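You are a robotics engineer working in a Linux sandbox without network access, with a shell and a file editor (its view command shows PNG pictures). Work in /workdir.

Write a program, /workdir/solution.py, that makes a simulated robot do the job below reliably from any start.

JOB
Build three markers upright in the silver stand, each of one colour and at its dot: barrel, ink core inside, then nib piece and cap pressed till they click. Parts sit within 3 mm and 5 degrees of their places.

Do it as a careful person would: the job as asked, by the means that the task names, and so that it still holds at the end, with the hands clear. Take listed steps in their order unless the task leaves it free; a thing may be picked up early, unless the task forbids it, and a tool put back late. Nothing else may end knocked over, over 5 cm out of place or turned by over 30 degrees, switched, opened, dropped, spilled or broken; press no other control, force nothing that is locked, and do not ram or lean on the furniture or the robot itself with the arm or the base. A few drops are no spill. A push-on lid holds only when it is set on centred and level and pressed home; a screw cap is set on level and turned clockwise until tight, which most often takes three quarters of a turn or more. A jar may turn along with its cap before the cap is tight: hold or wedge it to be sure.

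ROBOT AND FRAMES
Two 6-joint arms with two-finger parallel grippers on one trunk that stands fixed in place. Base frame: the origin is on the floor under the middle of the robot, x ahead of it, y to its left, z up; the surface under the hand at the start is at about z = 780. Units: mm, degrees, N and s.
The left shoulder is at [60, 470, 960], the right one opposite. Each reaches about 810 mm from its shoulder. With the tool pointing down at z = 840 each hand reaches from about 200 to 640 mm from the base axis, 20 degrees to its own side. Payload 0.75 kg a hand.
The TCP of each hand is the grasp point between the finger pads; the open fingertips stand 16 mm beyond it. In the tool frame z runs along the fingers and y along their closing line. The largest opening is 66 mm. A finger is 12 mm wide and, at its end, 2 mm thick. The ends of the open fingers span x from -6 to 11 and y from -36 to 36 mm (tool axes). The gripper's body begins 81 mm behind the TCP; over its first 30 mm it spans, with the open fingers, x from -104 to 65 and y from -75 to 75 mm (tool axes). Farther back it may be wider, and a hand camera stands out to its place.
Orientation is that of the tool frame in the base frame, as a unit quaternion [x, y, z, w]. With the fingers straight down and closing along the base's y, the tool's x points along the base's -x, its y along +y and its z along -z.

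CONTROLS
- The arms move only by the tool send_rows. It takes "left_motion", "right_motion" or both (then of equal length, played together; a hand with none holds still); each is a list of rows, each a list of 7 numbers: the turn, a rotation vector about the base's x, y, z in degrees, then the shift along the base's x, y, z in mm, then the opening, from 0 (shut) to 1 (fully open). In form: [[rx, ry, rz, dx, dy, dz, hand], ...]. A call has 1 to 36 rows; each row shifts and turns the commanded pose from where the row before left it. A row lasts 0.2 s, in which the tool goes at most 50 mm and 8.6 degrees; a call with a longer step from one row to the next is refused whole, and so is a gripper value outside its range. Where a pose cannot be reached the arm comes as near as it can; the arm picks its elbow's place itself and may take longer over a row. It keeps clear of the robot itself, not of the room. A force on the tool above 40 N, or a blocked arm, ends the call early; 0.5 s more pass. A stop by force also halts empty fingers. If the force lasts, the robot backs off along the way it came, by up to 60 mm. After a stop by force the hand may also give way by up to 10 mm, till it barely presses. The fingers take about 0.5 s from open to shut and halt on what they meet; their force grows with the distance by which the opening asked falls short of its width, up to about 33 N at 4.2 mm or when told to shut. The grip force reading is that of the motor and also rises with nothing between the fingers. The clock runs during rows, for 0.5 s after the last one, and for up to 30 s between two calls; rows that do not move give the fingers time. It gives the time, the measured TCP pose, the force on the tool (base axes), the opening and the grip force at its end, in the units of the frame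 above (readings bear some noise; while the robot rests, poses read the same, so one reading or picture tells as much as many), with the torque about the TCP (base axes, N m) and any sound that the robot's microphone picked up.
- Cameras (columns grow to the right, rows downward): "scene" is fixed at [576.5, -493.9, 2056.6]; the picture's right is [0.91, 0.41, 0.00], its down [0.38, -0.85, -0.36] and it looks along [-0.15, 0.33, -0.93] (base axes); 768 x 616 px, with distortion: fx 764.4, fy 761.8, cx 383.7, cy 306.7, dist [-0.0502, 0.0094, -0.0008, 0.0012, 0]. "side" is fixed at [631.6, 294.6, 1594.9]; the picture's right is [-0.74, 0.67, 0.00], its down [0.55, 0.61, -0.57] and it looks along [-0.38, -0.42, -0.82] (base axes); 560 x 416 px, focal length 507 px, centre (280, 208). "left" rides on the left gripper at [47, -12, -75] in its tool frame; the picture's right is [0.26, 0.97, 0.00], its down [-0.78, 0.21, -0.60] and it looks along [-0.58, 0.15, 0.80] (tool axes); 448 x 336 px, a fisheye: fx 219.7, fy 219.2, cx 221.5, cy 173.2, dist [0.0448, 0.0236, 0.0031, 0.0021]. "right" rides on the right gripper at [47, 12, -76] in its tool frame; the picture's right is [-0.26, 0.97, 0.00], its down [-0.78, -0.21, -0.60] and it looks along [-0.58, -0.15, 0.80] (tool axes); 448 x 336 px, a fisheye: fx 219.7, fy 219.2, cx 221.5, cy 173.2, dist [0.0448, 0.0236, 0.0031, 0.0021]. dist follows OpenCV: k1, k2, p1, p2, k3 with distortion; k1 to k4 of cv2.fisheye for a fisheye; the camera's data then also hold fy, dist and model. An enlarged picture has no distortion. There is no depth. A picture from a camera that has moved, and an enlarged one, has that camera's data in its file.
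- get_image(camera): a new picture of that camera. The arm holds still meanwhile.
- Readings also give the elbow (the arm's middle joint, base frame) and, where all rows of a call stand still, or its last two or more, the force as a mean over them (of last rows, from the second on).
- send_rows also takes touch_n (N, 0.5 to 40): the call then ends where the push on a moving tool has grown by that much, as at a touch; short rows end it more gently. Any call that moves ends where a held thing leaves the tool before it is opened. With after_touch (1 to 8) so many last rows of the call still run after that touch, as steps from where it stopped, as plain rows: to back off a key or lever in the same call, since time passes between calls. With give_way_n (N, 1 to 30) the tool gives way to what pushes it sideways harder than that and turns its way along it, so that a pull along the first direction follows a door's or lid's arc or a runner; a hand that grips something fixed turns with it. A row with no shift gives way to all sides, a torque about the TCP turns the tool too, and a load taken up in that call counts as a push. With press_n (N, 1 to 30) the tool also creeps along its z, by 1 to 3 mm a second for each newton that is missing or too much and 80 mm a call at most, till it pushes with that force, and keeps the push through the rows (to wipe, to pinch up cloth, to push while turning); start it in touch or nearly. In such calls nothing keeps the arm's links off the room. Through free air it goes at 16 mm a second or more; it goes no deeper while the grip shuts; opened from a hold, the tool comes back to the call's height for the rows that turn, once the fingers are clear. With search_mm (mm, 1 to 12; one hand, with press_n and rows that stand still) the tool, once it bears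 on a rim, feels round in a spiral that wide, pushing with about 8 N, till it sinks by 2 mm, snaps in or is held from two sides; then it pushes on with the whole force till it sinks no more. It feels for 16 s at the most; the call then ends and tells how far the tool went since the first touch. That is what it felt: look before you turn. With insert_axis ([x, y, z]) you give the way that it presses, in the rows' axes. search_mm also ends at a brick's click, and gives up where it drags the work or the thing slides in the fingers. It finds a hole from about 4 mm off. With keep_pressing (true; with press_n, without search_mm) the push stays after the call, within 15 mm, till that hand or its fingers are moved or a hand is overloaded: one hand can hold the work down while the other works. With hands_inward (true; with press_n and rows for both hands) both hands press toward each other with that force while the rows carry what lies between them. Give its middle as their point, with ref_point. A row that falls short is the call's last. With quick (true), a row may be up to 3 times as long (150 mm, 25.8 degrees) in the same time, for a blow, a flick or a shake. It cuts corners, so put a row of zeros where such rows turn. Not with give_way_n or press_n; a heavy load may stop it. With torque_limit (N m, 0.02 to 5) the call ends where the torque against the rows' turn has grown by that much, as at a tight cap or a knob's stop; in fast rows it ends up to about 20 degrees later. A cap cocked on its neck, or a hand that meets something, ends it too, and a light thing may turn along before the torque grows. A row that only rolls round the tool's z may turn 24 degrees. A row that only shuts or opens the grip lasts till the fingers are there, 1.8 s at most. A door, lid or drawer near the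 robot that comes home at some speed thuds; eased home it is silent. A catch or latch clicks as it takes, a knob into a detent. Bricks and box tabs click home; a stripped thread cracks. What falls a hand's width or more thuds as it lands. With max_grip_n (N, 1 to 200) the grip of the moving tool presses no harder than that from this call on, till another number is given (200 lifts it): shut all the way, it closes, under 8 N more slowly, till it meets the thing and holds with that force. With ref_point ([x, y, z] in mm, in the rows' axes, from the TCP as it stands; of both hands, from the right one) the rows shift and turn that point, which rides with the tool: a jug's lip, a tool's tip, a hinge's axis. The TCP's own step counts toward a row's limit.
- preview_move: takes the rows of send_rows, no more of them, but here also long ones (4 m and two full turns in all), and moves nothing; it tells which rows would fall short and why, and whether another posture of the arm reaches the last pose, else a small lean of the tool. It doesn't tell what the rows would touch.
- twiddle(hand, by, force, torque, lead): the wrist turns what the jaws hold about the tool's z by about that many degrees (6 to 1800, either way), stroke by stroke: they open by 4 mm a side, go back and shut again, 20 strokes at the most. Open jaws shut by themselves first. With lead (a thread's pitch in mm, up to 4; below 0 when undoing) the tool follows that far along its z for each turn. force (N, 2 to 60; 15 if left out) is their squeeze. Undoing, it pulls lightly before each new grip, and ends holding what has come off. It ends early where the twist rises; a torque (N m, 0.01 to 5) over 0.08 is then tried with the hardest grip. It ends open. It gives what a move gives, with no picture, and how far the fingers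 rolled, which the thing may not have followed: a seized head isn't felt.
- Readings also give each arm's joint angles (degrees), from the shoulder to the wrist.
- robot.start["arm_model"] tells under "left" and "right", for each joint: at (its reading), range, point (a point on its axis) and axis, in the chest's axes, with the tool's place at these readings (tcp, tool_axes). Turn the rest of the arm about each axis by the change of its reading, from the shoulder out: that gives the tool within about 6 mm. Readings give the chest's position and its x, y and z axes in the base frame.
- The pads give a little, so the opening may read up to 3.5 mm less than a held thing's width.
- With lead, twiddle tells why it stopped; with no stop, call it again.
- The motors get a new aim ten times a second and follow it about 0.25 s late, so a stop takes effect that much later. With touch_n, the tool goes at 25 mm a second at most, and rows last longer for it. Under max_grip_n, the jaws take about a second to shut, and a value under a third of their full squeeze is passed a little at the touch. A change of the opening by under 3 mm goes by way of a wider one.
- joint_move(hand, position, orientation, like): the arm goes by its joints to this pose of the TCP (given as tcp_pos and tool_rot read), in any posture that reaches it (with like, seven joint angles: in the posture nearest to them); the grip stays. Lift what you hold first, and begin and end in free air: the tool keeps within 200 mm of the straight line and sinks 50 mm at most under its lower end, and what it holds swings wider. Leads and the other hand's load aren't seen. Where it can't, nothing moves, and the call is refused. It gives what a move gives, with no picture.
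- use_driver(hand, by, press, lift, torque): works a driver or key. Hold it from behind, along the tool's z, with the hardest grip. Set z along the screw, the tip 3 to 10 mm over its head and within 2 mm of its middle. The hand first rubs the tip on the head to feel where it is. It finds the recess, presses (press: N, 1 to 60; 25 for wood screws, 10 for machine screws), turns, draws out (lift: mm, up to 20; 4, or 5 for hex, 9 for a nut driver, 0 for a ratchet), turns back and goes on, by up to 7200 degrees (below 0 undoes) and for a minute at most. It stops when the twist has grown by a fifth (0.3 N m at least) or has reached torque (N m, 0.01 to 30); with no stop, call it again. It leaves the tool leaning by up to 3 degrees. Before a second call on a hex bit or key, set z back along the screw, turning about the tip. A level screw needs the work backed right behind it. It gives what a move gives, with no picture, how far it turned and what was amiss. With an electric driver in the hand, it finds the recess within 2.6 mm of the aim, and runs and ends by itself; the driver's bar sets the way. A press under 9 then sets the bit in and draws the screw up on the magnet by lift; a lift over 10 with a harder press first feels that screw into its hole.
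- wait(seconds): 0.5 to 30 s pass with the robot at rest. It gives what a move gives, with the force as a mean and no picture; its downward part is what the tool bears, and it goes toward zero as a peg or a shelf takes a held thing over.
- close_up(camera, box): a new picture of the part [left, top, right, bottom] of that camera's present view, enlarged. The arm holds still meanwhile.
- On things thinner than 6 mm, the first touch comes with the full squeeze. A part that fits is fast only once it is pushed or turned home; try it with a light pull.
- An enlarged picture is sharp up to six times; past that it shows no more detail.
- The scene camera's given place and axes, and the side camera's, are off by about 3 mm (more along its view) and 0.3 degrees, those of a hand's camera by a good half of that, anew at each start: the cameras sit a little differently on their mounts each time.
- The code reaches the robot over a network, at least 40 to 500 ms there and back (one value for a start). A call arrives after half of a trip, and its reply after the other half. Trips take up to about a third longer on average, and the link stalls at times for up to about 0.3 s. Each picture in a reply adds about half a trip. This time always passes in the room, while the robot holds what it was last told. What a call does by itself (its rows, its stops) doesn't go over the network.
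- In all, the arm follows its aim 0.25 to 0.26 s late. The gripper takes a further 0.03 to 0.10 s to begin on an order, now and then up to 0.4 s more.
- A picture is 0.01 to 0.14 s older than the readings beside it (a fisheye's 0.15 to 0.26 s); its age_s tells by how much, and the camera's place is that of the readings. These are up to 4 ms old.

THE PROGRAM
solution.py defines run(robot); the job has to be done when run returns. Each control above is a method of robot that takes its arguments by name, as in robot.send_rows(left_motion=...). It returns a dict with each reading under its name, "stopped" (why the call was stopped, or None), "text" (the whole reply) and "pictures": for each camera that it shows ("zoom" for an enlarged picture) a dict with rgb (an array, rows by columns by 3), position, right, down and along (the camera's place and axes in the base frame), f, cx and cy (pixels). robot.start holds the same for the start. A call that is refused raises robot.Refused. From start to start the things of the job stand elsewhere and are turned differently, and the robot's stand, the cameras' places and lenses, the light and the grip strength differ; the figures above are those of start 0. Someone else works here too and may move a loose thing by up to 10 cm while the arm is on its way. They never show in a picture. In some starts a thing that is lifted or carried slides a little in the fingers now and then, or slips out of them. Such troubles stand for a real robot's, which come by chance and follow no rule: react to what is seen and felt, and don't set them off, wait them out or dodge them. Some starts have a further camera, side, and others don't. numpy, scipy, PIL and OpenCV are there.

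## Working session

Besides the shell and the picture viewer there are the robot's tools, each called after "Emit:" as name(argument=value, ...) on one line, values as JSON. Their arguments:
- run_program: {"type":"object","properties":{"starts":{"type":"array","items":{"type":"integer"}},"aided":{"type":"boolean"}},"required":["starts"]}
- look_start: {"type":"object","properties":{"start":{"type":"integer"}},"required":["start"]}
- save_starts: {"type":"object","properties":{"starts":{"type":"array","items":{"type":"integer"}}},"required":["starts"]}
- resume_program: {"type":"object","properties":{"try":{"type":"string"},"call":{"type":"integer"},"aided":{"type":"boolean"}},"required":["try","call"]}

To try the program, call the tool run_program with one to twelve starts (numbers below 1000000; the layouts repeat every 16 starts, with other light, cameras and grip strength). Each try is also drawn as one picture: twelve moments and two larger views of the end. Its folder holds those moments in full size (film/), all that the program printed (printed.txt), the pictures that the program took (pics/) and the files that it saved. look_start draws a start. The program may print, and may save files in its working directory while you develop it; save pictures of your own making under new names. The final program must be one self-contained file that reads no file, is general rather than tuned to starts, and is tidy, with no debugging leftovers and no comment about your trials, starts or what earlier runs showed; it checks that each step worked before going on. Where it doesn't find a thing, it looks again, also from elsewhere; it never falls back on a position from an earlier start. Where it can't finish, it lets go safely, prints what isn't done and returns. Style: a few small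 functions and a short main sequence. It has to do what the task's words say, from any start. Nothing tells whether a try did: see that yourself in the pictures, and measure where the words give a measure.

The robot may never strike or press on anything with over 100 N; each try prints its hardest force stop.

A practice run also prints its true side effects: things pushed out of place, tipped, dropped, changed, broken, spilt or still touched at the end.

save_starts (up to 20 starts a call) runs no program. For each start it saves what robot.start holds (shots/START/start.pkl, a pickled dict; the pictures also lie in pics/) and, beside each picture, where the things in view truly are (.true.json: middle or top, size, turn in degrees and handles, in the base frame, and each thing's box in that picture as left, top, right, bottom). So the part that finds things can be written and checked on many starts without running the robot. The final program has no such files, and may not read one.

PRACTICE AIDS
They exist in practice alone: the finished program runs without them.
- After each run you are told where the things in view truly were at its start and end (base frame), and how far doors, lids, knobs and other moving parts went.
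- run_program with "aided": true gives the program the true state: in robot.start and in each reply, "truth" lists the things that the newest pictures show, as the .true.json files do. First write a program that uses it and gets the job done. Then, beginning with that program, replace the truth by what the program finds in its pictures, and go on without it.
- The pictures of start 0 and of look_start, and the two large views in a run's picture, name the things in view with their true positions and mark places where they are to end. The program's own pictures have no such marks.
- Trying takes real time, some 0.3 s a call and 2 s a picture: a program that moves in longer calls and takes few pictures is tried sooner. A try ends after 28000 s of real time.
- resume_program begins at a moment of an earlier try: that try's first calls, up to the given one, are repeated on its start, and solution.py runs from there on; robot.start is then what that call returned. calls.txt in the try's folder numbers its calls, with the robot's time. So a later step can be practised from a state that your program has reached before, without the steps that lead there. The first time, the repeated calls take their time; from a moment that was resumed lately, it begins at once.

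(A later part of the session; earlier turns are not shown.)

```bash
cd /workdir && cat src/g_handle.py src/h_job.py
```

```text
# ---------------------------------------------------------------- handling

SOFTNESS = np.array([.2, .22, .25, .4, .4, .4])  # degrees by which each joint gives under a N m
SCATTER = np.array([.12, .2, .3, .35, .25, .3])  # degrees by which each joint misses where it is sent
# Where one attempt after another aims, in mm along and across the line of sight of the hand that watches.
SEARCH = 1.3 * np.array([0 * X, 0 * X, X, -X, Y, -Y, 2 * X, -2 * X])


def correction(motions, miss):
    """The step of one or two joints that is likely to leave the least of a level miss."""
    options = []
    for joints in map(list, [*combinations((0, 2, 3, 4, 5), 1), *combinations((0, 2, 3, 4, 5), 2)]):
        effects, step = motions[joints].T, np.zeros(6)
        system = np.vstack([effects, .25 * np.eye(len(joints))])
        step[joints], (left,), *_ = np.linalg.lstsq(system, np.r_[miss, np.zeros(len(joints))], rcond=None)
        options.append((left + .5 * ((effects * SCATTER[joints]) ** 2).sum(), step))
    return min(options, key=lambda option: option[0])[1]


def line_up(arm, point, goal, R, tolerance):
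    """Brings a point of the tool just above the goal, so that lowering the shoulder alone would take it there."""
    for attempt in range(30):
        motions, gap = arm.motions(point), goal - arm.place_of(point)
        fall = motions[1] / motions[1, 2]
        miss = (gap - gap[2] * fall)[:2]
        if attempt == 0 or not 2 < -gap[2] < 14 or np.linalg.norm(miss) > 4:
            arm.move(goal + 7 * fall - R @ point, R, 4)
        elif np.linalg.norm(miss) < tolerance * (1 + attempt / 30):
            return
        else:
            step = correction((motions - motions[:, 2:] * fall)[:, :2], miss)
            height = step @ motions[:, 2] - gap[2]
            if not 3 < height < 13:
                step[1] = (7 - height) / motions[1, 2]
            arm.nudge(step)
    raise Trouble('the hand does not line up')


def lower(arm, point, height):
    """Lowers a point of the tool by the shoulder alone, which leaves the other joints at rest.

    It ends at the height or on something that is in the way, and gives how far it is still above the height.
    """
    rate, leads = -arm.motions(point)[1, 2], arm.leads(arm.q)
    start, end = arm.q + leads.mean(0), arm.q + leads.mean(0)
    left = arm.place_of(point)[2] - height
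    start[1] = arm.q[1] + leads[0, 1] - .3
    end[1] = arm.q[1] + leads[0, 1] + left / rate
    arm.play([*np.linspace(start, end, int(left / 2.5) + 2), end, end], rest=0)
    return arm.place_of(point)[2] - height


def press(arm, line, R):
    """Presses the held part down on a vertical line, harder step by step, till it clicks.

    Then it eases off to a light push, but no further, since a slight pull takes a nib piece out of its barrel.
    """
    lead, force = arm.leads(arm.q)[0, 1] - (arm.aim - arm.q)[1], 0
    while arm.clicks < 1 and force < 40 and (force == 0 or arm.push < 26):
        foot = np.r_[line[:2], arm.load().foot[2]]
        astray = arm.joints(foot - R @ arm.held.foot, R) - arm.q
        newton = -np.degrees(arm.motions(arm.held.foot)[:, 2]) / 1000 * SOFTNESS
        step = 4 * newton + .5 * astray + np.eye(6)[1] * lead
        arm.play([arm.aim + step / 2, arm.aim + step])
        lead, force = 0, force + 4
    if force and arm.push > 7:
        arm.play([arm.aim - min(arm.push - 6, force) * newton])


def hover(arm, pose, height):
    """The pose, raised so that the lowest point of the hand and of what it holds is at the height."""
    p, R = pose
    return p + (height - arm.lowest(p, R)) * UP, R


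def hold_for(bench, arm, held, part, but):
    """The hand's pose and opening for having a part, lying in it as held, at the place of part."""
    hold = best_hold(arm, held, part, bench.blocks(but), bench.ceiling())
    if hold.cost == np.inf:
        raise Trouble(f'there is no room for the hand at the {part}')
    return hold


def release(bench, arm):
    """Opens the fingers a little, lifts them clear of everything and opens them wide."""
    arm.grip(STEPS[arm.held.kind].width + PLAY)
    arm.held = None
    arm.rise(bench.ceiling() + 5 - arm.lowest(*arm.pose()), 8)
    arm.opening = 66


def pick(bench, plan):
    """Looks at the part once more from just above it, grips it and lifts it."""
    arm, planned, grasp = plan.arm, plan.part, plan.grasp
    width, top = STEPS[planned.kind].width, planned.block()[-1]
    _, p, R, opening = hold_for(bench, arm, grasp, planned, planned)
    bench.clear_way(arm)
    arm.opening = opening
    arm.travel(*hover(arm, (p, R), top + 14), bench.ceiling())
    del bench.loose[planned.kind, planned.colour]
    view = arm.zoom(planned.ends(), 18)
    _, part = slide([view], [planned], grid(1, 10 * X, 10 * Y), bench.floor(planned))
    score, part = settle(bench, view, part)
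    if score < .3:
        raise Trouble(f'the {part} is no longer where it was')
    R = swing(planned.axis, part.axis) @ R
    p = part.foot - R @ grasp.foot - (0 if part.upright else 1.5) * UP
    arm.move(*hover(arm, (p, R), top + 4), 6)
    line_up(arm, PAD, p + R @ PAD, R, 1.3)
    for _ in range(3):
        if lower(arm, PAD, (p + R @ PAD)[2]) < 1.2:
            break
    arm.hold(part)
    arm.held = arm.held.placed(arm.held.foot * [1, 0, 1], unit(arm.held.axis * [1, 0, 1]))
    arm.clicks = 0
    arm.grip(0)
    if not width - 2.5 < arm.gap < 2 * part.radius + .5:
        release(bench, arm)
        raise Trouble(f'the fingers did not get hold of the {part}')
    arm.rise(28)


def limbs(arm, p, R):
    """Points of the hand and the forearm at a pose."""
    elbow, wrist = chain(arm.side, inverse(arm.side, p, R))[3][2:4]
    return np.vstack([p + gripper(arm.opening) @ R.T, np.linspace(elbow, wrist, 12)])


def post_watcher(bench, arm, point, but):
    """Puts the other hand where its camera sees the point from the side of this hand's line of sight."""
    watcher, blocks = bench.other(arm), bench.blocks(but)[3:]
    own = heading(point - arm.place_of(arm.camera.in_tool[0]))
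    hand = limbs(arm, *arm.pose())
    swept, body = KDTree(np.vstack([hand + rise * UP for rise in (-70, 0, 70)])), KDTree(arm.place_of(BODY))

    def cost(look):
        room = swept.query(limbs(watcher, *look.pose))[0].min()
        clear = body.query(point - np.outer(np.arange(30, 220, 10), look.sight))[0].min()
        return (look.cost + hidden(look, point, blocks) + 10 * np.cos(np.radians(heading(look.sight) - own)) ** 2
                + max(0, 80 - room) + max(0, 30 - clear) + 8 * look.sight[2] ** 2)

    headings = bearing(watcher, point) + np.arange(-45, 46, 15)
    look = min(looks(watcher, point, headings, (48, 58, 68), bench.ceiling(), 230), key=cost)
    watcher.travel(*look.pose, bench.ceiling())


def close_ups(bench, arm, target):
    """Pictures of the held part's foot and the target's top, by the hand's own camera and by the other one's."""
    load = arm.load()
    points = np.vstack([load.at([0, min(load.length, 55)]), target.crown()])
    own, side = (a.zoom(points, 14) for a in (arm, bench.other(arm)))
    side.blinds, side.parts = side.blinds + own.blinds, own.parts
    return own, side


def see_target(own, side, target, watcher):
    """Fits the marker, or its hole, in both pictures, and shifts the watcher's so that they agree."""
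    top, (floor, twists) = target.length, (0, []) if target.kind == 'hole' else (STAND_Z + 1, [2 * X, 2 * Y])
    fits = [target]
    for view in (own, side):
        ways = across(unit(target.at(top) - view.place))
        _, guess = slide([view], fits[-1:], grid(.7, *10 * ways), floor)
        fits.append(refine([view], guess, freedom(3 * ways, twists), top, floor)[1])
    shift = fits[1].at(top) - fits[2].at(top)
    side.place, watcher.drift = side.place + shift, watcher.drift + shift
    score, target = refine([own, side], fits[1], freedom(np.eye(3), twists), top, floor)
    if score < .25:
        raise Trouble(f'the {target.colour} marker is not where it should be')
    return target


def see_load(views, arm, target, reach):
    """Fits the held part, which may have slid or swivelled between the pads as far as reach says, in the pictures."""
    load, closing = arm.load(), arm.pose()[1][:, 1]
    pivot, sideways = (arm.place_of(PAD) - load.foot) @ load.axis, np.cross(closing, load.axis)
    floor = target.ends()[1, 2] + .5 if load.radius <= target.radius else 0
    for view in views:
        view.parts = [target]
    swivels = [load.turned(twist, pivot) for twist in grid(3, 12 * reach * closing)]
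    _, load = slide(views, swivels, grid(1, *reach * np.array([8 * load.axis, 6 * sideways, 2 * closing])), floor)
    return refine(views, load, freedom([2 * load.axis, 2 * sideways, closing], [3 * closing, sideways]), pivot, floor)


def approach(bench, arm, target, R):
    """Takes the held part to a little above its target; where the hand won't see that from there, it looks first."""
    top, glance = target.ends()[1], None
    p = top + 20 * UP - R @ arm.held.foot
    q = arm.joints(p, R)
    if not arm.camera.shows(arm.pixels(top, q), 12):
        options = looks(arm, top, heading(R[:, 2]) + np.arange(-40, 41, 10), range(20, 61, 10), bench.ceiling())
        if look := min(options, key=lambda look: look.cost + np.linalg.norm(arm.joints(*look.pose) - q), default=None):
            arm.travel(*look.pose, bench.ceiling())
            glance = arm.zoom(target.crown(), 20)
    arm.travel(p, R, bench.ceiling())
    return glance


def upright(arm):
    """The nearest orientation of the tool in which the held part stands upright."""
    return swing(arm.load().axis, UP) @ arm.pose()[1]


def enter(bench, arm, target, glance, offset):
    """Brings the held part's foot a little way into its target; gives the mouth if it is in."""
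    step, (own, side) = STEPS[arm.held.kind], close_ups(bench, arm, target)
    target = see_target(glance or own, side, target, bench.other(arm))
    score, load = see_load([own, side], arm, target, 1)
    if score < .25:
        raise Trouble(f'the {load} is not where it should be in the hand')
    arm.hold(load)
    mouth = target.at(step.mouth) + rot('z', heading(side.axes[:, 2])) @ offset
    line_up(arm, arm.held.foot, mouth, upright(arm), step.tolerance)
    if lower(arm, arm.held.foot, mouth[2] - step.entry) < step.entry - 2.5:
        score, load = see_load(close_ups(bench, arm, target), arm, target, .25)
        if score > .25 and np.linalg.norm((load.foot - mouth)[:2]) < 4.5 and load.foot[2] < mouth[2] - 1:
            return mouth
    return None


def seat(arm, mouth):
    """Takes the held part all the way in, and presses it if it is one that clicks; tells whether it is home."""
    goal, R = mouth - STEPS[arm.held.kind].depth * UP, upright(arm)
    arm.move(goal - R @ arm.held.foot, R, 4, free=False)
    if arm.held.kind in CLICKING:
        for _ in range(2):
            press(arm, goal, R)
        return arm.clicks > 0
    return arm.load().foot[2] < goal[2] + 7


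def insert(bench, arm):
    """Puts the held part in its place and lets go."""
    part, target = arm.held, bench.markers[arm.held.colour]
    R = hold_for(bench, arm, part, goal_of(bench, part), target).R
    for attempt, offset in enumerate(SEARCH):
        glance = approach(bench, arm, target, R)
        if attempt == 0:
            post_watcher(bench, arm, target.at(STEPS[part.kind].mouth), target)
        mouth, R = enter(bench, arm, target, glance, offset), upright(arm)
        if arm.clicks > 0 or mouth is not None and seat(arm, mouth):
            return release(bench, arm)
        arm.rise(target.ends()[1, 2] + 10 - arm.load().foot[2], 4)
    raise Trouble(f'the {part} does not go in')


def see_seat(view, part, marker):
    """The part as the picture shows it on the marker, at its seat or above, or None."""
    view.parts = [marker]
    floor = marker.ends()[1, 2] + 1 if part.radius <= marker.radius else 0
    rises = np.arange(16, 50, 2) if part.kind == 'core' else np.arange(-4, 25)
    score, seen = slide([view], [part.placed(part.foot + rise * UP) for rise in rises],
                        grid(.7, 6 * unit(np.cross(UP, part.foot - view.place))), floor)
    return seen if score > .45 else None


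def confirm(bench, arm, kind, colour):
    """Checks that a part that has been let go of sits in its place, where a core is out of sight, and notes it."""
    marker = bench.markers[colour]
    part = Part(kind, colour, bench.holes[colour] + (SEATS[kind] - HOLE_DEPTH) * UP)
    points = part.at([max(0, part.length - 70), part.length + 15])
    for view in two_looks(bench, points, 15, (50, 60), bench.other(arm).zoom(points, 15)):
        seen = see_seat(view, part, marker)
        if (seen.foot[2] < part.foot[2] + 6.5 if seen else kind == 'core') and (arm.clicks > 0 or kind not in CLICKING):
            bench.markers[colour] = part if kind == 'barrel' else marker if kind == 'core' else marker.fitted_with(kind)
            return bench.due[colour].remove(kind)
    if seen:
        bench.loose[kind, colour] = seen
    raise Trouble(f'the {part} is not in its place')


def put_down(bench, arm):
    """Sets the held part down on a free place of the board."""
    place, hold = free_place(bench, arm)
    bench.clear_way(arm)
    arm.travel(hold.p + 14 * UP, hold.R, bench.ceiling())
    for _ in range(2):
        lower(arm, arm.held.foot, place.foot[2] - 3)
    arm.follow([arm.q], free=False)
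    release(bench, arm)


# --------------------------------------------------------------------- job

def prepare(bench):
    """Finds the stand, calibrates both arms on it and finds the parts."""
    for arm in bench.arms:
        arm.resync()
    bench.park()
    find_stand(bench)
    for arm in bench.arms:
        calibrate(bench, arm)
    survey(bench, list(product(SHAPES, COLOURS)))


def empty_hands(bench):
    """Sets down whatever a hand still holds, unless it has clicked home or is gone."""
    for arm in bench.arms:
        if arm.held:
            arm.resync()
            if arm.clicks > 0 or arm.gap < STEPS[arm.held.kind].width - 4:
                release(bench, arm)
            else:
                put_down(bench, arm)


def fit_one(bench, parts):
    """Brings the easiest of the parts into its marker, or at least to a better place."""
    plan = plan_next(bench, parts)
    pick(bench, plan)
    if plan.direct:
        insert(bench, plan.arm)
        confirm(bench, plan.arm, plan.part.kind, plan.part.colour)
    else:
        put_down(bench, plan.arm)


def fit_all(bench, kind):
    """Brings the parts of one kind into the markers that are ready for them."""
    for _ in range(10):
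        try:
            empty_hands(bench)
            wanted = [(kind, colour) for colour, due in bench.due.items() if due[:1] == [kind]]
            if any(key not in bench.loose for key in wanted):
                survey(bench, wanted)
            parts = [bench.loose[key] for key in wanted if key in bench.loose]
            if not parts:
                return
            fit_one(bench, parts)
        except Trouble as trouble:
            print(f'Trying again: {trouble}.')


def run(robot):
    bench = Bench(robot)
    try:
        prepare(bench)
        for kind in SHAPES:
            fit_all(bench, kind)
    except Trouble as trouble:
        print(f'Giving up: {trouble}.')
    with suppress(Trouble):
        empty_hands(bench)
        bench.park()
    for colour, due in bench.due.items():
        if due:
            print(f'Not done: the {colour} marker lacks its {", ".join(due)}.')
```

```bash
cd /workdir && cat src/a_geo.py src/b_arm.py
```

```text
from collections import namedtuple
from contextlib import suppress
from itertools import combinations, permutations, product

import cv2
import numpy as np
from scipy.optimize import least_squares
from scipy.spatial import KDTree
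from scipy.spatial.transform import Rotation

UP = np.array([0., 0., 1.])
TABLE_Z, BOARD_Z, STAND_Z = 780., 791., 825.


class Trouble(Exception):
    """A step did not work."""


# ---------------------------------------------------------------- geometry

def unit(v):
    return v / np.maximum(np.linalg.norm(v, axis=-1, keepdims=True), 1e-9)


def rot(axis, degrees):
    c, s = np.cos(np.radians(degrees)), np.sin(np.radians(degrees))
    return np.array({'x': [[1, 0, 0], [0, c, -s], [0, s, c]],
                     'y': [[c, 0, s], [0, 1, 0], [-s, 0, c]],
                     'z': [[c, -s, 0], [s, c, 0], [0, 0, 1]]}[axis], float)


def spin(vector):
    return Rotation.from_rotvec(vector, degrees=True).as_matrix()


def turn(to, start):
    """Rotation vector, in degrees, that takes one orientation to another."""
    return Rotation.from_matrix(to @ start.T).as_rotvec(degrees=True)


def swing(start, to):
    """The least rotation that takes one direction to another."""
    return spin(unit(np.cross(start, to)) * np.degrees(np.arccos(np.clip(start @ to, -1, 1))))


def heading(v):
    return np.degrees(np.arctan2(v[1], v[0]))


def tool(yaw, tilt):
    """Tool orientation whose fingers lean from straight down by tilt toward the heading yaw."""
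    return rot('z', yaw) @ rot('y', 180 - tilt)


class View:
    """A picture with its lens and its place."""

    def __init__(self, picture):
        self.rgb = picture['rgb']
        self.place = np.array(picture['position'], float)
        self.axes = np.array([picture[k] for k in ('right', 'down', 'along')], float).T
        self.lens = np.array([[picture['f'], 0, picture['cx']],
                              [0, picture.get('fy', picture['f']), picture['cy']], [0, 0, 1]], float)
        self.fisheye = picture.get('model') == 'fisheye'
        self.dist = np.array(picture.get('dist', np.zeros(5)), float)
        self.cache = {}
        self.blinds, self.parts = [], []  # clouds of points that hide things in it, and parts known to be in it

    def project(self, points):
        x, y, z = np.moveaxis((points - self.place) @ self.axes, -1, 0)
        k = self.dist
        if self.fisheye:
            r = np.maximum(np.hypot(x, y), 1e-9)
            a = np.arctan2(r, z)
            gain = a * np.polyval([*k[::-1], 1], a * a) / r
            x, y = x * gain, y * gain
        else:
            x, y = x / np.maximum(z, 1), y / np.maximum(z, 1)
            r2 = x * x + y * y
            gain = np.polyval([k[4], k[1], k[0], 1], r2)
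            x, y = (x * gain + 2 * k[2] * x * y + k[3] * (r2 + 2 * x * x),
                    y * gain + 2 * k[3] * x * y + k[2] * (r2 + 2 * y * y))
        return np.stack([x, y], -1) * np.diag(self.lens)[:2] + self.lens[:2, 2]

    def rays(self, pixels):
        undistort = cv2.fisheye.undistortPoints if self.fisheye else cv2.undistortPoints
        flat = undistort(np.array(pixels, float).reshape(-1, 1, 2), self.lens, self.dist)[:, 0]
        return unit(np.c_[flat, np.ones(len(flat))] @ self.axes.T).reshape(*np.shape(pixels)[:-1], 3)

    def on_plane(self, pixels, z):
        rays = self.rays(pixels)
        return self.place + rays * (z - self.place[2]) / rays[..., 2:]

    def sample(self, image, pixels):
        grid = np.float32(pixels).reshape(-1, pixels.shape[-2], 2)
        values = cv2.remap(image, grid, None, cv2.INTER_LINEAR, borderMode=cv2.BORDER_REPLICATE)
        return values.reshape(pixels.shape[:-1] + image.shape[2:])

    def scale(self, point):
        """Pixels per mm at the point."""
        return self.lens[0, 0] / np.linalg.norm(point - self.place)

    def shows(self, pixels, margin=2):
        return ((pixels > margin) & (pixels < np.array(self.rgb.shape[1::-1]) - 1 - margin)).all(-1)


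# -------------------------------------------------------------- kinematics

SIDES = {'left': -1, 'right': 1}
UPPER_ARM, FOREARM, WRIST = np.array([59.5, 0, 300]), 300., 199.8
REACH = 592  # from the shoulder to the wrist, with the elbow still a little bent
JOINT_RANGE = np.array([[-160, -95, 28, -160, 14, -165], [160, 65, 165, 160, 120, 165]])


def shoulder(side):
    return np.array([60, -470. * SIDES[side], 960])


def chain(side, q):
    """The tool's pose, and the axis and a point of each joint."""
    s = SIDES[side]
    frames = [rot('z', s * q[0])]
    for axis, angle in zip('yyzyz', (q[1], q[2], s * q[3], q[4], s * q[5])):
        frames.append(frames[-1] @ rot(axis, angle))
    elbow = shoulder(side) + frames[1] @ UPPER_ARM
    wrist = elbow + FOREARM * frames[2][:, 2]
    axes = np.array([f[:, 1] if i in (1, 2, 4) else s * f[:, 2] for i, f in enumerate(frames)])
    points = np.array([shoulder(side), shoulder(side), elbow, wrist, wrist, wrist])
    return wrist + WRIST * frames[5][:, 2], frames[5], axes, points


def forward(side, q):
    return chain(side, q)[:2]


def inverse(side, p, R):
    """Joint angles for a tool pose; beyond reach, for the nearest one of the same height and orientation."""
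    s, upper = SIDES[side], np.linalg.norm(UPPER_ARM)
    w = p - WRIST * R[:, 2] - shoulder(side)
    out = min(np.hypot(*w[:2]), np.sqrt(max(REACH ** 2 - w[2] ** 2, 0)))
    bend = np.arccos(np.clip((out ** 2 + w[2] ** 2 - upper ** 2 - FOREARM ** 2) / (2 * upper * FOREARM), -1, 1))
    crook = np.arctan2(UPPER_ARM[0], UPPER_ARM[2])
    lean = np.arctan2(out, w[2]) - np.arctan2(FOREARM * np.sin(bend), upper + FOREARM * np.cos(bend))
    waist, lift, elbow = np.degrees([np.arctan2(w[1], w[0]), lean - crook, bend + crook])
    M = (rot('z', waist) @ rot('y', lift + elbow)).T @ R
    wrist = [s * np.arctan2(M[1, 2], M[0, 2]), np.arccos(np.clip(M[2, 2], -1, 1)), s * np.arctan2(M[2, 1], -M[2, 0])]
    return np.r_[s * waist, lift, elbow, np.degrees(wrist)]


def jacobian(side, q):
    """The tool's shift (mm) and turn (degrees) for a degree of each joint."""
    p, _, axes, points = chain(side, q)
    return np.vstack([np.radians(np.cross(axes, p - points)).T, axes.T])


def weight_torques(side, q):
    """What the arm's own weight puts on each joint, in N m."""
    _, R, axes, points = chain(side, q)
    links = [((points[0] + points[2]) / 2, 1., 1), ((points[2] + points[3]) / 2, .9, 2),
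             (points[3] + R @ [-15, 0, 70], .9, 5)]
    torques = np.zeros(6)
    for centre, mass, joint in links:
        moments = np.cross(centre - points, -9.81e-3 * mass * UP)
        torques += (axes * moments).sum(1) * (np.arange(6) <= joint)
    return torques


# ----------------------------------------------------------------- gripper

# In the tool frame: the middle between the pads, their end, and the open fingers' corners that the camera sees.
PAD, FINGERTIP_Z = np.array([3.5, 0, 8]), 16
CORNERS = np.array([[9.4, 33.1, 15.4], [9.4, -33.1, 15.4]])


def lattice(near, far, counts):
    """Points that fill the solid between two rectangles of the tool frame, each given as z, x0, x1, y0, y1."""
    u, v, w = (a.ravel() for a in np.meshgrid(*(np.linspace(0, 1, n) for n in counts)))
    z, x0, x1, y0, y1 = (near + np.outer(w, np.subtract(far, near))).T
    return np.c_[x0 + u * (x1 - x0), y0 + v * (y1 - y0), z]


FINGER = lattice((16, -2, 10, 0, 3), (-45, -25, 26, 4, 27), (6, 3, 14))
BODY = np.vstack([lattice((-55, -28, 28, -45, 45), (-75, -28, 28, -45, 45), (5, 7, 2)),
                  lattice((-75, -20, 20, -76, 76), (-101, -20, 20, -76, 76), (4, 14, 3)),
                  lattice((-72, 20, 66, -33, 33), (-95, 20, 66, -33, 33), (5, 7, 3)),
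                  lattice((-97, -107, -38, -25, 25), (-140, -107, -38, -25, 25), (7, 5, 4)),
                  lattice((-110, -40, 30, -35, 35), (-230, -40, 30, -35, 35), (6, 6, 8))])


def fingers(gap):
    return [(FINGER + [0, gap / 2, 0]) * [1, sign, 1] for sign in (1, -1)]


def gripper(gap):
    """The whole hand as points of the tool frame."""
    return np.vstack([*fingers(gap), BODY])


# --------------------------------------------------------------------- arm

class Arm:
    """One arm, moved by true poses: it allows for its joints' offsets, sag and friction."""

    # Expected size of the errors: joint offsets, sag per N m, base shift, camera shift, camera turn.
    SPREAD = np.r_[[3] * 6, .01, .3, .3, .5, .5, .01, [4] * 3, [1.5] * 3, [.25] * 3]

    def __init__(self, robot, side):
        self.robot, self.side = robot, side
        self.errors, self.sightings, self.corners = np.zeros(len(self.SPREAD)), [], None
        self.bias = np.zeros(6)
        self.opening, self.held, self.clicks, self.drift = 66, None, 0, 0
        self.read(robot.start)
        self.aim, self.camera = self.q, self.view(robot.start, side)

    def read(self, reply):
        self.gap, self.push = reply[self.side + '_finger_gap'], reply[self.side + '_wrist_force'][2]
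        self.clicks += reply['text'].count('snap') - reply['text'].count('pop')
        self.read_pose = (np.array(reply[self.side + '_tcp_pos'], float),
                          Rotation.from_quat(reply[self.side + '_tool_rot']).as_matrix())
        q = np.delete(reply[self.side + '_joint angles'], 2)
        p, R = forward(self.side, q)
        J = np.vstack([jacobian(self.side, q), 1.5 * np.eye(6)])
        miss = np.r_[self.read_pose[0] - p, turn(self.read_pose[1], R), np.zeros(6)]
        self.q = q + np.linalg.lstsq(J, miss, rcond=None)[0]

    def bend(self, q, errors):
        return errors[:6] + errors[6:12] * weight_torques(self.side, q)

    def pose(self, q=None, errors=None):
        """The tool's true pose."""
        q, errors = self.q if q is None else q, self.errors if errors is None else errors
        p, R = forward(self.side, q + self.bend(q, errors))
        return p + errors[12:15], R

    def joints(self, p, R):
        """The joint readings at which the tool truly has this pose."""
        q = inverse(self.side, p - self.errors[12:15], R)
        return q - self.bend(q - self.bend(q, self.errors), self.errors)

    def place_of(self, points):
        p, R = self.pose()
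        return p + points @ R.T

    def motions(self, point):
        """How a point of the tool frame shifts for a degree of each joint."""
        _, _, axes, points = chain(self.side, self.q + self.bend(self.q, self.errors))
        return np.radians(np.cross(axes, self.place_of(point) - self.errors[12:15] - points))

    def hold(self, part):
        """Notes where the part lies in the hand."""
        p, R = self.pose()
        self.held = part.placed((part.foot - p) @ R, part.axis @ R)

    def load(self):
        """The held part in the base frame."""
        return self.held.placed(self.place_of(self.held.foot), self.pose()[1] @ self.held.axis)

    def view(self, reply, name):
        view, (p, R) = View(reply['pictures'][name]), self.read_pose
        view.q, view.in_tool = self.q, (R.T @ (view.place - p), R.T @ view.axes)
        return self.mount(view, self.errors)

    def mount(self, view, errors):
        """Puts a picture of the hand's camera where it was truly taken."""
        p, R = self.pose(view.q, errors)
        view.place = p + R @ (view.in_tool[0] + errors[15:18])
        view.axes = R @ spin(errors[18:21]) @ view.in_tool[1]
        return view

    def look(self):
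        return self.view(self.robot.get_image(camera=self.side), self.side)

    def pixels(self, points, q):
        """Where the hand's camera would show the points at these joint angles."""
        self.camera.q = q
        return self.mount(self.camera, self.errors).project(points)

    def zoom(self, points, margin):
        """A close-up that shows the points and margin mm around them."""
        pixels = self.pixels(points, self.q)
        size = np.array(self.camera.rgb.shape[1::-1])
        half = np.ptp(pixels, axis=0).max() / 2 + margin * self.camera.scale(points.mean(0))
        half = np.clip(half, size[0] / 12, size[1] / 2)
        middle = np.clip((pixels.min(0) + pixels.max(0)) / 2, half, size - half)
        box = np.r_[middle - half, middle + half].astype(int).tolist()
        view = self.view(self.robot.close_up(camera=self.side, box=box), 'zoom')
        view.place = view.place + self.drift
        view.blinds = [self.place_of(finger) for finger in fingers(self.gap)]
        view.parts = [self.load()] if self.held else []
        return view

    def calibrate(self):
        def misfit(errors):
            misses = [self.mount(view, errors).project(points) - pixels for view, points, pixels in self.sightings]
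            if self.corners is not None:
                p, R = self.pose(self.camera.q, errors)
                misses.append(self.mount(self.camera, errors).project(p + CORNERS @ R.T) - self.corners)
            return np.r_[3.2 * np.vstack(misses).ravel(), errors / self.SPREAD]
        self.errors = least_squares(misfit, self.errors, x_scale=self.SPREAD, loss='soft_l1', f_scale=2).x

    def leads(self, q):
        """How far each joint's aim has to lead to keep it moving forward and backward."""
        load = weight_torques(self.side, q)
        middle = -load * [0, .161, .14, .6, .5, 0]
        friction = np.abs(load) * [0, .139, .11, 0, 0, 0] + [.13, 0, 0, .15, .25, .18]
        return np.array([middle + friction, middle - friction]) + self.bias

    def play(self, aims, rest=1):
        """Sends the rows that take the arm's aim through these joint angles."""
        rows, self.drift = [], 0
        for aim in aims:
            (p0, R0), (p1, R1) = forward(self.side, self.aim), forward(self.side, aim)
            row = np.r_[turn(R1, R0), p1 - p0]
            count = int(max(np.linalg.norm(row[:3]) / 8.4, np.linalg.norm(row[3:]) / 48)) + 1
            rows += [[*(row / count).tolist(), self.opening / 66]] * count
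            self.aim = aim
        rows += [[0.] * 6 + [self.opening / 66]] * rest
        for i in range(0, len(rows), 36):
            reply = self.robot.send_rows(**{self.side + '_motion': rows[i:i + 36]})
            self.read(reply)
            if reply['stopped']:
                self.resync()
                raise Trouble(reply['stopped'])

    def resync(self):
        """Sets the arm's aim to where the arm is."""
        self.bias = np.zeros(6)
        self.aim = self.q + self.leads(self.q).mean(0)
        p, R = forward(self.side, self.aim)
        with suppress(self.robot.Refused):
            self.read(self.robot.joint_move(hand=self.side, position=p.tolist(),
                                            orientation=Rotation.from_matrix(R).as_quat().tolist(),
                                            like=np.insert(self.q, 2, 0).tolist()))

    def grip(self, width):
        self.opening = width
        self.play([], rest=3)

    def follow(self, path, free=True):
        """Moves through a path of joint angles, leading each joint by its friction, and lets the joints rest.

        From a move through free air it learns by how much the joints tend to miss.
        """
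        q = self.q
        lead, aims = self.leads(q).mean(0), []
        for goal in path:
            moves = np.abs(goal - q) * min(len(path), 4) > [.01, .03, .03, .05, .05, .2]
            wanted = np.where(moves, np.where(goal > q, *self.leads(goal)), lead)
            if np.abs(wanted - lead).max() > .6:
                aims.append(q + lead + .85 * (wanted - lead))
            lead, q = wanted, goal
            aims.append(q + lead)
        self.play(aims + [aims[-1]] * 2 + [q + self.leads(q).mean(0)], rest=0)
        if free:
            self.bias = self.bias + .25 * np.clip(q - self.q, -.8, .8)

    def nudge(self, step):
        """A small step of some joints; they back off first, since they would stick if they started from rest."""
        back = self.q - np.sign(step) * np.maximum([.18, 0, .4, .4, .4, .4] - np.abs(step) / 2, 0)
        self.follow([back, back, (back + self.q + step) / 2, self.q + step])

    def straight(self, start, end, speed):
        """Joint angles along the line between two poses, at speed mm a row."""
        shift, twist = end[0] - start[0], turn(end[1], start[1])
        count = int(max(np.linalg.norm(shift) / speed, np.linalg.norm(twist) / min(7, speed))) + 1
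        return [self.joints(start[0] + share * shift, spin(share * twist) @ start[1])
                for share in np.arange(1, count + 1) / count]

    def move(self, p, R, speed, free=True):
        self.follow(self.straight(self.pose(), (p, R), speed), free)

    def rise(self, height, speed=5):
        p, R = self.pose()
        self.move(p + height * UP, R, speed, free=False)

    def lowest(self, p, R):
        """The height of the lowest point of the hand and of what it holds."""
        points = gripper(self.opening)
        if self.held:
            points = np.vstack([points, self.held.ends() - self.held.radius * R[2]])
        return p[2] + (points @ R[2]).min()

    def travel(self, p, R, ceiling):
        """Goes straight up till all of the hand is above the ceiling, across, and straight down to the pose."""
        here = self.pose()
        start, end = ((a + max(0, ceiling - self.lowest(a, b)) * UP, b) for a, b in (here, (p, R)))
        up, goal = self.straight(here, start, 15), self.joints(*end)
        across = np.linspace(up[-1], goal, int(np.abs((goal - up[-1]) / [4, 4, 5, 7, 7, 7]).max()) + 2)
        for q in across[1:-1]:
            pose = self.pose(q)
            lever = np.hypot(*(pose[0] - shoulder(self.side))[:2])
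            q[1] -= np.degrees(max(0, ceiling - self.lowest(*pose)) / lever)
        self.follow([*up, *across, goal, *self.straight(end, (p, R), 15)])

    def park(self, ceiling):
        s = SIDES[self.side]
        place = np.array([280, -600 * s, 1080])
        if np.linalg.norm(self.pose()[0] - place) > 40:
            self.travel(place, tool(-30 * s, 0), ceiling)
```

```bash
cd /workdir && cat src/c_parts.py src/d_bench.py
```

```text
# ------------------------------------------------------------------- parts

# Hue, its tolerance, and the saturations between which a colour begins, all in log chroma.
COLOURS = {'red': (-5, 28, .5, .75), 'purple': (55, 35, .15, .35), 'blue': (128, 37, .15, .35)}
TINTED, DARK, PLAIN = range(3)
# Each kind as a stack of cones from its foot up: height and radius at both ends, and the surface.
SHAPES = {
    'barrel': [(0, 5.7, .8, 6.5, TINTED), (.8, 6.5, 50, 6.5, TINTED), (50, 6.5, 72, 6.5, PLAIN),
               (72, 6.5, 100, 6.5, TINTED)],
    'core': [(0, 3.1, 1, 4.1, TINTED), (1, 4.1, 77, 4.1, TINTED), (77, 4.1, 78, 3.1, TINTED)],
    'nib': [(0, 3.4, 1.4, 4.5, DARK), (1.4, 4.5, 10, 4.5, DARK), (10, 6.5, 14, 6.5, TINTED),
            (14, 4.85, 25.8, 4.85, DARK), (25.8, 4.85, 27.3, 3.3, DARK), (27.3, 2.25, 31, 2.2, TINTED),
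            (31, 2.2, 37, .6, TINTED)],
    'cap': [(0, 7, 33.8, 7, TINTED), (33.8, 7, 35, 6, TINTED)],
}
HOLE = [(27.95, 7, 28, 7, DARK)]  # the mouth of a hole of the stand, from its bottom
SEATS = {'barrel': 0, 'core': 12, 'nib': 90, 'cap': 104}  # height of each part's foot in the marker


def across(axis, first=None):
    """Two unit vectors square to the axis and to each other; the first is level unless it is given."""
    if first is None:
        first = np.cross(UP if abs(axis[2]) < .99 else [0, 1, 0], axis)
    first = unit(first - (first @ axis) * axis)
    return np.array([first, np.cross(axis, first)])


class Part:
    """A part, a marker as far as it is built, or a hole, whose shape shows a second time as its dot."""

    def __init__(self, kind, colour, foot, axis=UP, shape=None, copies=(0,)):
        self.kind, self.colour, self.foot, self.axis = kind, colour, np.array(foot, float), axis
        self.shape, self.copies = shape or SHAPES[kind], copies
        self.length, self.radius = self.shape[-1][2], max(cone[1] for cone in self.shape)
        self.upright = axis[2] > .9

    def __str__(self):
        return f'{self.colour} {self.kind}'

    def at(self, height):
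        return self.foot + np.multiply.outer(height, self.axis)

    def ends(self):
        return self.at([0, self.length])

    def crown(self):
        """Points that span its upper end."""
        return np.vstack([self.at([max(self.length - 30, 27), self.length]) + shift for shift in self.copies])

    def placed(self, foot, axis=None):
        return Part(self.kind, self.colour, foot, self.axis if axis is None else axis, self.shape, self.copies)

    def turned(self, twist, pivot):
        axis = spin(twist) @ self.axis
        return self.placed(self.at(pivot) - pivot * axis, axis)

    def fitted_with(self, kind):
        """The marker as it looks once a part of this kind is on it."""
        seat, shape = SEATS[kind], self.shape
        if kind == 'cap':
            shape = [cone for cone in shape if cone[0] < seat]
        added = [(z0 + seat, r0, z1 + seat, r1, surface) for z0, r0, z1, r1, surface in SHAPES[kind]]
        return Part('marker', self.colour, self.foot, self.axis, shape + [c for c in added if c[0] >= shape[-1][2]])

    def cones(self):
        """Each cone as the points of its two rims, with its surface."""
        angles = np.linspace(0, 2 * np.pi, 32, endpoint=False)
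        rim = np.c_[np.cos(angles), np.sin(angles)] @ across(self.axis)
        return [(np.vstack([self.at(z0) + r0 * rim, self.at(z1) + r1 * rim]) + shift, surface)
                for z0, r0, z1, r1, surface in self.shape for shift in self.copies]

    def block(self):
        """The room that it takes, as a row for distances()."""
        span = self.length * self.axis[:2]
        top = self.ends()[:, 2].max() + self.radius * np.hypot(*self.axis[:2])
        return [*self.at(self.length / 2)[:2], heading(span), np.hypot(*span) / 2, 0, self.radius, top]


def distances(points, blocks):
    """From each point to each upright block: x, y, heading, half length, half width, corner radius, top."""
    x, y, yaw, length, width, radius, top = np.transpose(blocks)
    flat = (points[:, :1] - x + 1j * (points[:, 1:2] - y)) * np.exp(-1j * np.radians(yaw))

    def outside(a, b):
        return np.hypot(np.maximum(a, 0), np.maximum(b, 0)) + np.minimum(np.maximum(a, b), 0)
    return outside(outside(np.abs(flat.real) - length, np.abs(flat.imag) - width) - radius, points[:, 2:] - top)


# ----------------------------------------------------------- seeing a part

def chroma(rgb):
    """Colours as complex numbers, whose angle is the hue and whose size the saturation."""
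    red, green, blue = np.moveaxis(np.log(rgb + 6.), -1, 0)
    return red - green + 1j * (blue - green)


def likeness(view, colour):
    """For each pixel, how much it looks like each kind of surface of a part of this colour, and its hue's share."""
    if colour not in view.cache:
        rgb = cv2.GaussianBlur(np.float32(view.rgb), (0, 0), .8)
        hue, tolerance, faint, full = COLOURS[colour]
        tone = chroma(rgb)
        tinted = (np.clip((tolerance - np.abs(np.angle(tone, deg=True) - hue)) / 12, 0, 1)
                  * np.clip((np.abs(tone) - faint) / (full - faint), 0, 1))
        dark = np.clip((79 - rgb.max(2)) / 35, 0, 1) * (1 - tinted)
        share = (tone * np.exp(-1j * np.radians(hue))).real
        view.cache[colour] = np.float32(np.dstack([tinted, dark, 1 - tinted - dark, share]))
    return view.cache[colour]


def inkiness(view, scale):
    """For each pixel, how much darker (0 to 1) it is than the ground around a hole or dot that it may belong to."""
    if 'ink' not in view.cache:
        grey = cv2.GaussianBlur(np.float32(view.rgb.min(2)), (0, 0), 1)
        around = cv2.morphologyEx(grey, cv2.MORPH_CLOSE, np.ones((int(19 * scale),) * 2))
        within = cv2.erode(grey, np.ones((int(4 * scale),) * 2))
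        view.cache['ink'] = ((around - grey) / np.maximum(around - within, .08 * around + 1))[..., None]
    return view.cache['ink']


def outline(view, part, floor):
    """Points of the part above floor where the view should show an edge, their normals, and the surface inside."""
    others = [other for other in view.parts if other.kind != part.kind]
    cones = [(points, surface, owner) for owner in (part, *others) for points, surface in owner.cones()]
    cones.sort(key=lambda cone: -abs((cone[0].mean(0) - view.place) @ part.axis))
    cones += [(points, PLAIN, None) for points in view.blinds]
    labels, edges = np.zeros(view.rgb.shape[:2], np.uint8), []
    for label, (points, surface, owner) in enumerate(cones, 1):
        pixels = np.clip(view.project(points), -2e4, 2e4)
        hull = cv2.convexHull(np.float32(pixels), returnPoints=False)[:, 0]
        cv2.fillConvexPoly(labels, np.int32(16 * pixels[hull]), label, shift=4)
        if owner is part:
            ring = points[np.r_[hull, hull[0]]]
            strides = np.cross(np.diff(ring, axis=0), unit(ring.mean(0) - view.place))
            walk = np.r_[0, np.cumsum(np.linalg.norm(strides, axis=1))]
            stops = np.arange(.4, walk[-1], .8)
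            edges.append([[np.interp(stops + d, walk, c) for c in ring.T] for d in (0, .1)] + [[0 * stops + label] * 3])
    points, ahead, own = np.concatenate(edges, 2).transpose(0, 2, 1)
    pixels, own = view.project(points), own[:, 0].astype(int)
    normals = unit(view.project(ahead) - pixels)[:, ::-1] * [1, -1]
    sides = np.rint(pixels + 2 * np.array([-normals, normals])).astype(int)
    inner, outer = labels[tuple(np.clip(sides[..., ::-1], 0, np.array(labels.shape) - 1).transpose(2, 0, 1))]
    surfaces = np.array([PLAIN] + [cone[1] for cone in cones])
    keep = (view.shows(pixels, 4) & (points[:, 2] > floor) & (inner <= own) & (outer < own)
            & (surfaces[outer] != surfaces[own]))
    return points[keep], normals[keep], surfaces[own[keep]]


def contrast(view, part, pixels, normals, surfaces):
    """How much the picture looks like the surface just inside these pixels, and just outside.

    A glossy side mirrors the ground: at its edge the part's colour shows only as a shift against the ground's.
    """
    scale = view.scale(part.foot)
    pixels = np.array([pixels + out * normals for out in (-max(1.5, scale), max(1.5, scale), -.8 * part.radius * scale)])
    if part.kind == 'hole':
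        return view.sample(inkiness(view, scale), pixels[:2])[..., 0]
    inner, outer, deep = view.sample(likeness(view, part.colour), pixels)
    shift = np.clip((inner[..., -1] - outer[..., -1]) / .3, 0, 1)
    inner[..., TINTED] = np.maximum(inner[..., TINTED], shift * deep[..., TINTED])
    return [(side * np.eye(4)[surfaces]).sum(-1) for side in (inner, outer)]


def match(view, part, shifts, floor):
    """How well the part's outline suits the picture (up to 1) at each of the shifts."""
    points, normals, surfaces = outline(view, part, floor)
    if len(points) < 15:
        return np.zeros(len(shifts))
    points, normals, surfaces = (a[::len(points) // 100 + 1] for a in (points, normals, surfaces))
    pixels = view.project(points + shifts[:, None])
    inner, outer = contrast(view, part, pixels, normals, surfaces)
    weights = np.where(surfaces == TINTED, 1, .4)
    return ((inner - outer) * view.shows(pixels)) @ weights / weights.sum()


def slide(views, guesses, shifts, floor):
    """The guess and shift that suit the pictures best: how well they do, and the part there."""
    scores = np.mean([[match(view, guess, shifts, floor) for guess in guesses] for view in views], 0)
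    best, shift = np.unravel_index((scores - .002 * np.linalg.norm(shifts, axis=1)).argmax(), scores.shape)
    return scores[best, shift], guesses[best].placed(guesses[best].foot + shifts[shift])


def find_edges(view, part, width, floor):
    """The outline's points and normals, with how far out (pixels) and how clearly an edge is seen near each."""
    points, normals, surfaces = outline(view, part, floor)
    if len(points) < 15:
        return points, normals, 0. * surfaces, 0. * surfaces
    steps = np.linspace(-1, 1, 25) * max(2.5, width * view.scale(part.foot))
    pixels = view.project(points) + steps[:, None, None] * normals
    image = cv2.GaussianBlur(np.float32(view.rgb), (0, 0), max(.7, steps[-1] / 12))
    rise = np.linalg.norm(view.sample(image, pixels + normals) - view.sample(image, pixels - normals), axis=-1)
    inner, outer = contrast(view, part, pixels, normals, surfaces)
    best = np.clip((rise * (.1 + inner) * (1.1 - outer)).argmax(0), 2, 22)
    column, around = np.arange(len(points)), np.array([[-1], [0], [1]])
    best += rise[best + around, column].argmax(0) - 1
    before, peak, after = rise[best + around, column]
    fraction = np.clip((after - before) / np.maximum(4 * peak - 2 * before - 2 * after, 1e-6), -1, 1)
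    clear = np.clip(peak / 25, 0, 1) * np.clip(inner - outer, 0, 1)[best, column] * (peak >= np.maximum(before, after))
    return points, normals, steps[best] + fraction * (steps[1] - steps[0]), clear


def refine(views, start, freedom, pivot, floor):
    """Fits the part to the edges in the pictures; gives how well it then suits them, and the part.

    Each row of freedom is a shift (mm) and a turn (degrees) about the height pivot by which the pose may be off.
    """
    part, amounts = start, np.zeros(len(freedom))
    for width in (2, 1.2, .7, .5, .5):
        rows = []
        for view in views:
            points, normals, misses, clear = find_edges(view, part, width, floor)
            motions = freedom[:, None, :3] + np.cross(np.radians(freedom[:, None, 3:]), points - part.at(pivot))
            slopes = 100 * ((view.project(points + motions / 100) - view.project(points)) * normals).sum(-1)
            rows.append(np.c_[np.c_[slopes.T, misses] / max(.5, width * view.scale(part.foot) / 6), clear])
        rows, step = np.vstack(rows), 0 * amounts
        slopes, misses, clear = rows[:, :-2], rows[:, -2], rows[:, -1]
        for spread in (4, 2, 1, 1):
            weighted = slopes.T * clear / (1 + ((misses - slopes @ step) / spread) ** 2) / 4
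            step = np.linalg.solve(weighted @ slopes + np.eye(len(step)), weighted @ misses - amounts)
        amounts = amounts + step
        shift, twist = np.split(amounts @ freedom, 2)
        part = start.placed(start.foot + shift).turned(twist, pivot)
    return slide(views, [part], np.zeros((1, 3)), floor)


def freedom(shifts, twists=()):
    """Rows for refine() from vectors by which a part may be shifted, and others by which it may be turned."""
    return np.array([[*v, 0, 0, 0] for v in shifts] + [[0, 0, 0, *v] for v in twists], float)


def grid(step, *reaches):
    """Shifts, step mm apart, up to each of the vectors either way."""
    counts = [round(np.linalg.norm(reach) / step) for reach in reaches]
    return np.array(list(product(*(np.linspace(-1, 1, 2 * n + 1) for n in counts)))) @ np.array(reaches, float)


# ------------------------------------------------------------------- bench

SPOTS = np.array([[x, y, 0.] for x in (-16, 8) for y in (-55, 0, 55)])  # the stand's dots, then their holes
HOLE_DEPTH = 28
# The board, the stand, the holders and the pegs, from the stand's middle: x, y, half length, half width, top.
JIG = [(-15, 0, 100, 250, BOARD_Z), (0, 0, 30, 80, STAND_Z)] + [
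    (x, side * y, half, half, top) for y in (118, 170, 222)
    for x, side, half, top in ((40, 1, 13, 813), (40, -1, 11, 813), (-60, 1, 11, 803), (-60, -1, 4.5, 803))]
TABLE, ROBOT_PLATE = [0, 0, 0, 2000, 2000, 0, TABLE_Z], [0, 0, 0, 172, 700, 0, 835]


class Bench:
    """The robot's arms and what it knows of the things before it."""

    def __init__(self, robot):
        self.robot, self.arms = robot, [Arm(robot, side) for side in SIDES]
        self.loose, self.markers, self.holes = {}, {}, {}
        self.due = {colour: list(SHAPES) for colour in COLOURS}
        self.origin = self.axes = self.scene = None

    def point(self, x, y, z):
        """A place given from the stand's middle, at the height z."""
        return self.origin + self.axes @ [x, y, z - STAND_Z]

    def fixtures(self):
        jig = [[*self.point(x, y, top)[:2], heading(self.axes[:, 0]), *halves, 0, top] for x, y, *halves, top in JIG]
        return [TABLE, *jig, ROBOT_PLATE]

    def parts(self):
        return [*self.loose.values(), *self.markers.values()]

    def blocks(self, but=None):
        return self.fixtures() + [part.block() for part in self.parts() if part is not but]

    def ceiling(self):
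        """The height above which a hand is clear of everything."""
        return max([BOARD_Z + 100] + [part.block()[-1] for part in self.parts()]) + 22

    def floor(self, part):
        """The height below which an upright part is hidden in its holder."""
        blocks = np.array(self.fixtures())
        top = blocks[distances(part.foot[None] * [1, 1, 0], blocks)[0] < -3, -1].max()
        return top + 1 if part.upright and top > part.foot[2] + 6 else 0

    def other(self, arm):
        return self.arms[arm is self.arms[0]]

    def clear_way(self, arm):
        self.other(arm).park(self.ceiling())

    def park(self):
        for arm in self.arms:
            arm.park(self.ceiling())

    def picture(self, camera, box=None):
        if box is None:
            return View(self.robot.get_image(camera=camera)['pictures'][camera])
        return View(self.robot.close_up(camera=camera, box=[int(v) for v in box])['pictures']['zoom'])


def find_spots(view, centre, half, step):
    """Middles of the dark or coloured discs that could be dots and holes of the stand."""
    ticks = np.arange(-half, half, step)
    points = centre + np.stack(np.meshgrid(ticks, ticks, 0), -1)[:, :, 0]
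    pixels = view.project(points)
    grey = cv2.GaussianBlur(np.float32(view.sample(view.rgb, pixels).min(2) * view.shows(pixels)), (0, 0), 1)
    around = cv2.morphologyEx(grey, cv2.MORPH_CLOSE, np.ones((int(19 / step),) * 2))
    within = cv2.erode(grey, np.ones((int(9 / step),) * 2))
    dark = (2 * grey < around + within) & (within < .92 * around)
    _, labels, stats, _ = cv2.connectedComponentsWithStats(dark.astype(np.uint8))
    spots = []
    for i, (_, _, width, height, area) in enumerate(stats):
        if 45 < area * step ** 2 < 240 and area > .68 * width * height and .7 < width / height < 1.43:
            spots.append(points[labels == i].mean(0))
    return np.reshape(spots, (-1, 3))


def match_spots(model, spots, slack, degrees):
    """Lays the model onto the spots by a level shift, turn and scale; gives the numbers of those that pair up."""
    m, s = model[:, :2] @ [1, 1j], spots[:, :2] @ [1, 1j]
    best = (np.inf, np.zeros((2, 0), int))
    for a, b in ((0, 2), (3, 5), (0, 1), (1, 2), (3, 4), (4, 5)):
        for i, j in zip(*np.nonzero(np.abs(np.abs((s - s[:, None]) / (m[b] - m[a])) - 1) < slack)):
            factor = (s[j] - s[i]) / (m[b] - m[a])
            if abs(np.angle(factor, deg=True)) < degrees:
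                misses = np.abs(((m - m[a]) * factor + s[i])[:, None] - s)
                near = np.flatnonzero(misses.min(1) < 6)
                cost = np.minimum(misses.min(1), 6).sum()
                best = min(best, (cost, np.array([near, misses.argmin(1)[near]])), key=lambda b: b[0])
    return best[1]


def name_dots(view, spots):
    """How well the first three spots suit as the dots, and the number of each colour's dot."""
    tones = chroma(view.sample(view.rgb, view.project(np.array([spots[:3], (spots[:3] + spots[3:]) / 2]))))
    hues = np.exp(1j * np.radians([hue for hue, *_ in COLOURS.values()]))
    return max((((tones[0] - tones[1])[list(dots)] / hues).real.sum(), dots) for dots in permutations(range(3)))


def find_stand(bench):
    """Finds where the stand is and which hole belongs to which colour."""
    bench.scene = bench.picture('scene')
    size = np.array(bench.scene.rgb.shape[1::-1])
    sources = [('scene', np.r_[size * .2, size * .8]), ('scene', None), ('side', None)]
    for camera, box in sources[:2 + ('side' in bench.robot.start['pictures'])]:
        view = bench.picture(camera, box)
        spots = find_spots(view, np.array([430, 0, STAND_Z]), 330, 1.)
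        spots = spots[match_spots(SPOTS, spots, .08, 91)[1]]
        if len(spots) == len(SPOTS):
            spots = max(spots, spots[::-1], key=lambda order: name_dots(view, order))
            bench.axes = rot('z', heading((spots[2::3] - spots[::3]).sum(0)) - 90)
            bench.origin = spots.mean(0) - bench.axes @ SPOTS.mean(0)
            for colour, dot in zip(COLOURS, name_dots(view, spots)[1]):
                spot, hole = bench.origin + SPOTS[[dot, dot + 3]] @ bench.axes.T
                bench.holes[colour] = hole
                bench.markers[colour] = Part('hole', colour, hole - HOLE_DEPTH * UP, UP, HOLE, (0, spot - hole))
            return
    raise Trouble('the stand is not to be seen')


def sight_stand(arm, model):
    """Adds the stand's spots, as the hand's camera sees them now, to the arm's calibration."""
    view, others = arm.look(), arm.sightings
    for half, step, slack, degrees in ((130, .5, .2, 23), (80, .4, .1, 10)):
        spots = find_spots(arm.mount(view, arm.errors), model.mean(0), half, step)
        known, seen = match_spots(model, spots, slack, degrees)
        if len(known) < 5:
            return
        arm.sightings = others + [(view, model[known], view.project(spots[seen]))]
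        arm.calibrate()


def sight_fingers(arm):
    """Adds the corners of the open fingers, which stay dark in all its pictures, to the arm's calibration."""
    grey, ticks = np.float32(np.max([view.rgb for view, _, _ in arm.sightings], (0, 3))), np.arange(-14, 14, .2)
    corners = []
    for corner in CORNERS:
        near, beyond = arm.pixels(arm.place_of(np.array([corner, corner + [1, -.012 * corner[1], 1]])), arm.q)
        pixels = near + np.dstack(np.meshgrid(ticks, ticks))
        shades = arm.camera.sample(grey, pixels)
        dark = pixels[shades < np.percentile(shades, [5, 50]) @ [.55, .45]]
        reach = dark @ unit(beyond - near)
        corners.append(dark[reach > reach.max() - .3].mean(0))
    arm.corners = np.array(corners)
    arm.calibrate()


def calibrate(bench, arm):
    """Learns the arm's errors by looking at the stand from postures as unlike as can be."""
    bench.clear_way(arm)
    headings = bearing(arm, bench.origin) + np.arange(-80, 81, 20)
    poses = [look.pose for look in looks(arm, bench.origin, headings, (25, 40, 55), bench.ceiling() + 5)]
    postures = np.array([inverse(arm.side, *pose) for pose in poses]) * [2, 2, 2, .7, 1, .5]
    novelty = -np.linalg.norm(postures - postures.mean(0), axis=1)
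    for count in range(14):
        best = novelty.argmax()
        arm.travel(*poses[best], bench.ceiling() + 5)
        sight_stand(arm, bench.origin + SPOTS @ bench.axes.T)
        if len(arm.sightings) == 7:
            return sight_fingers(arm)
        novelty = np.minimum(novelty if count else np.inf, np.linalg.norm(postures - postures[best], axis=1))
    raise Trouble(f'the {arm.side} hand does not see the stand')
```

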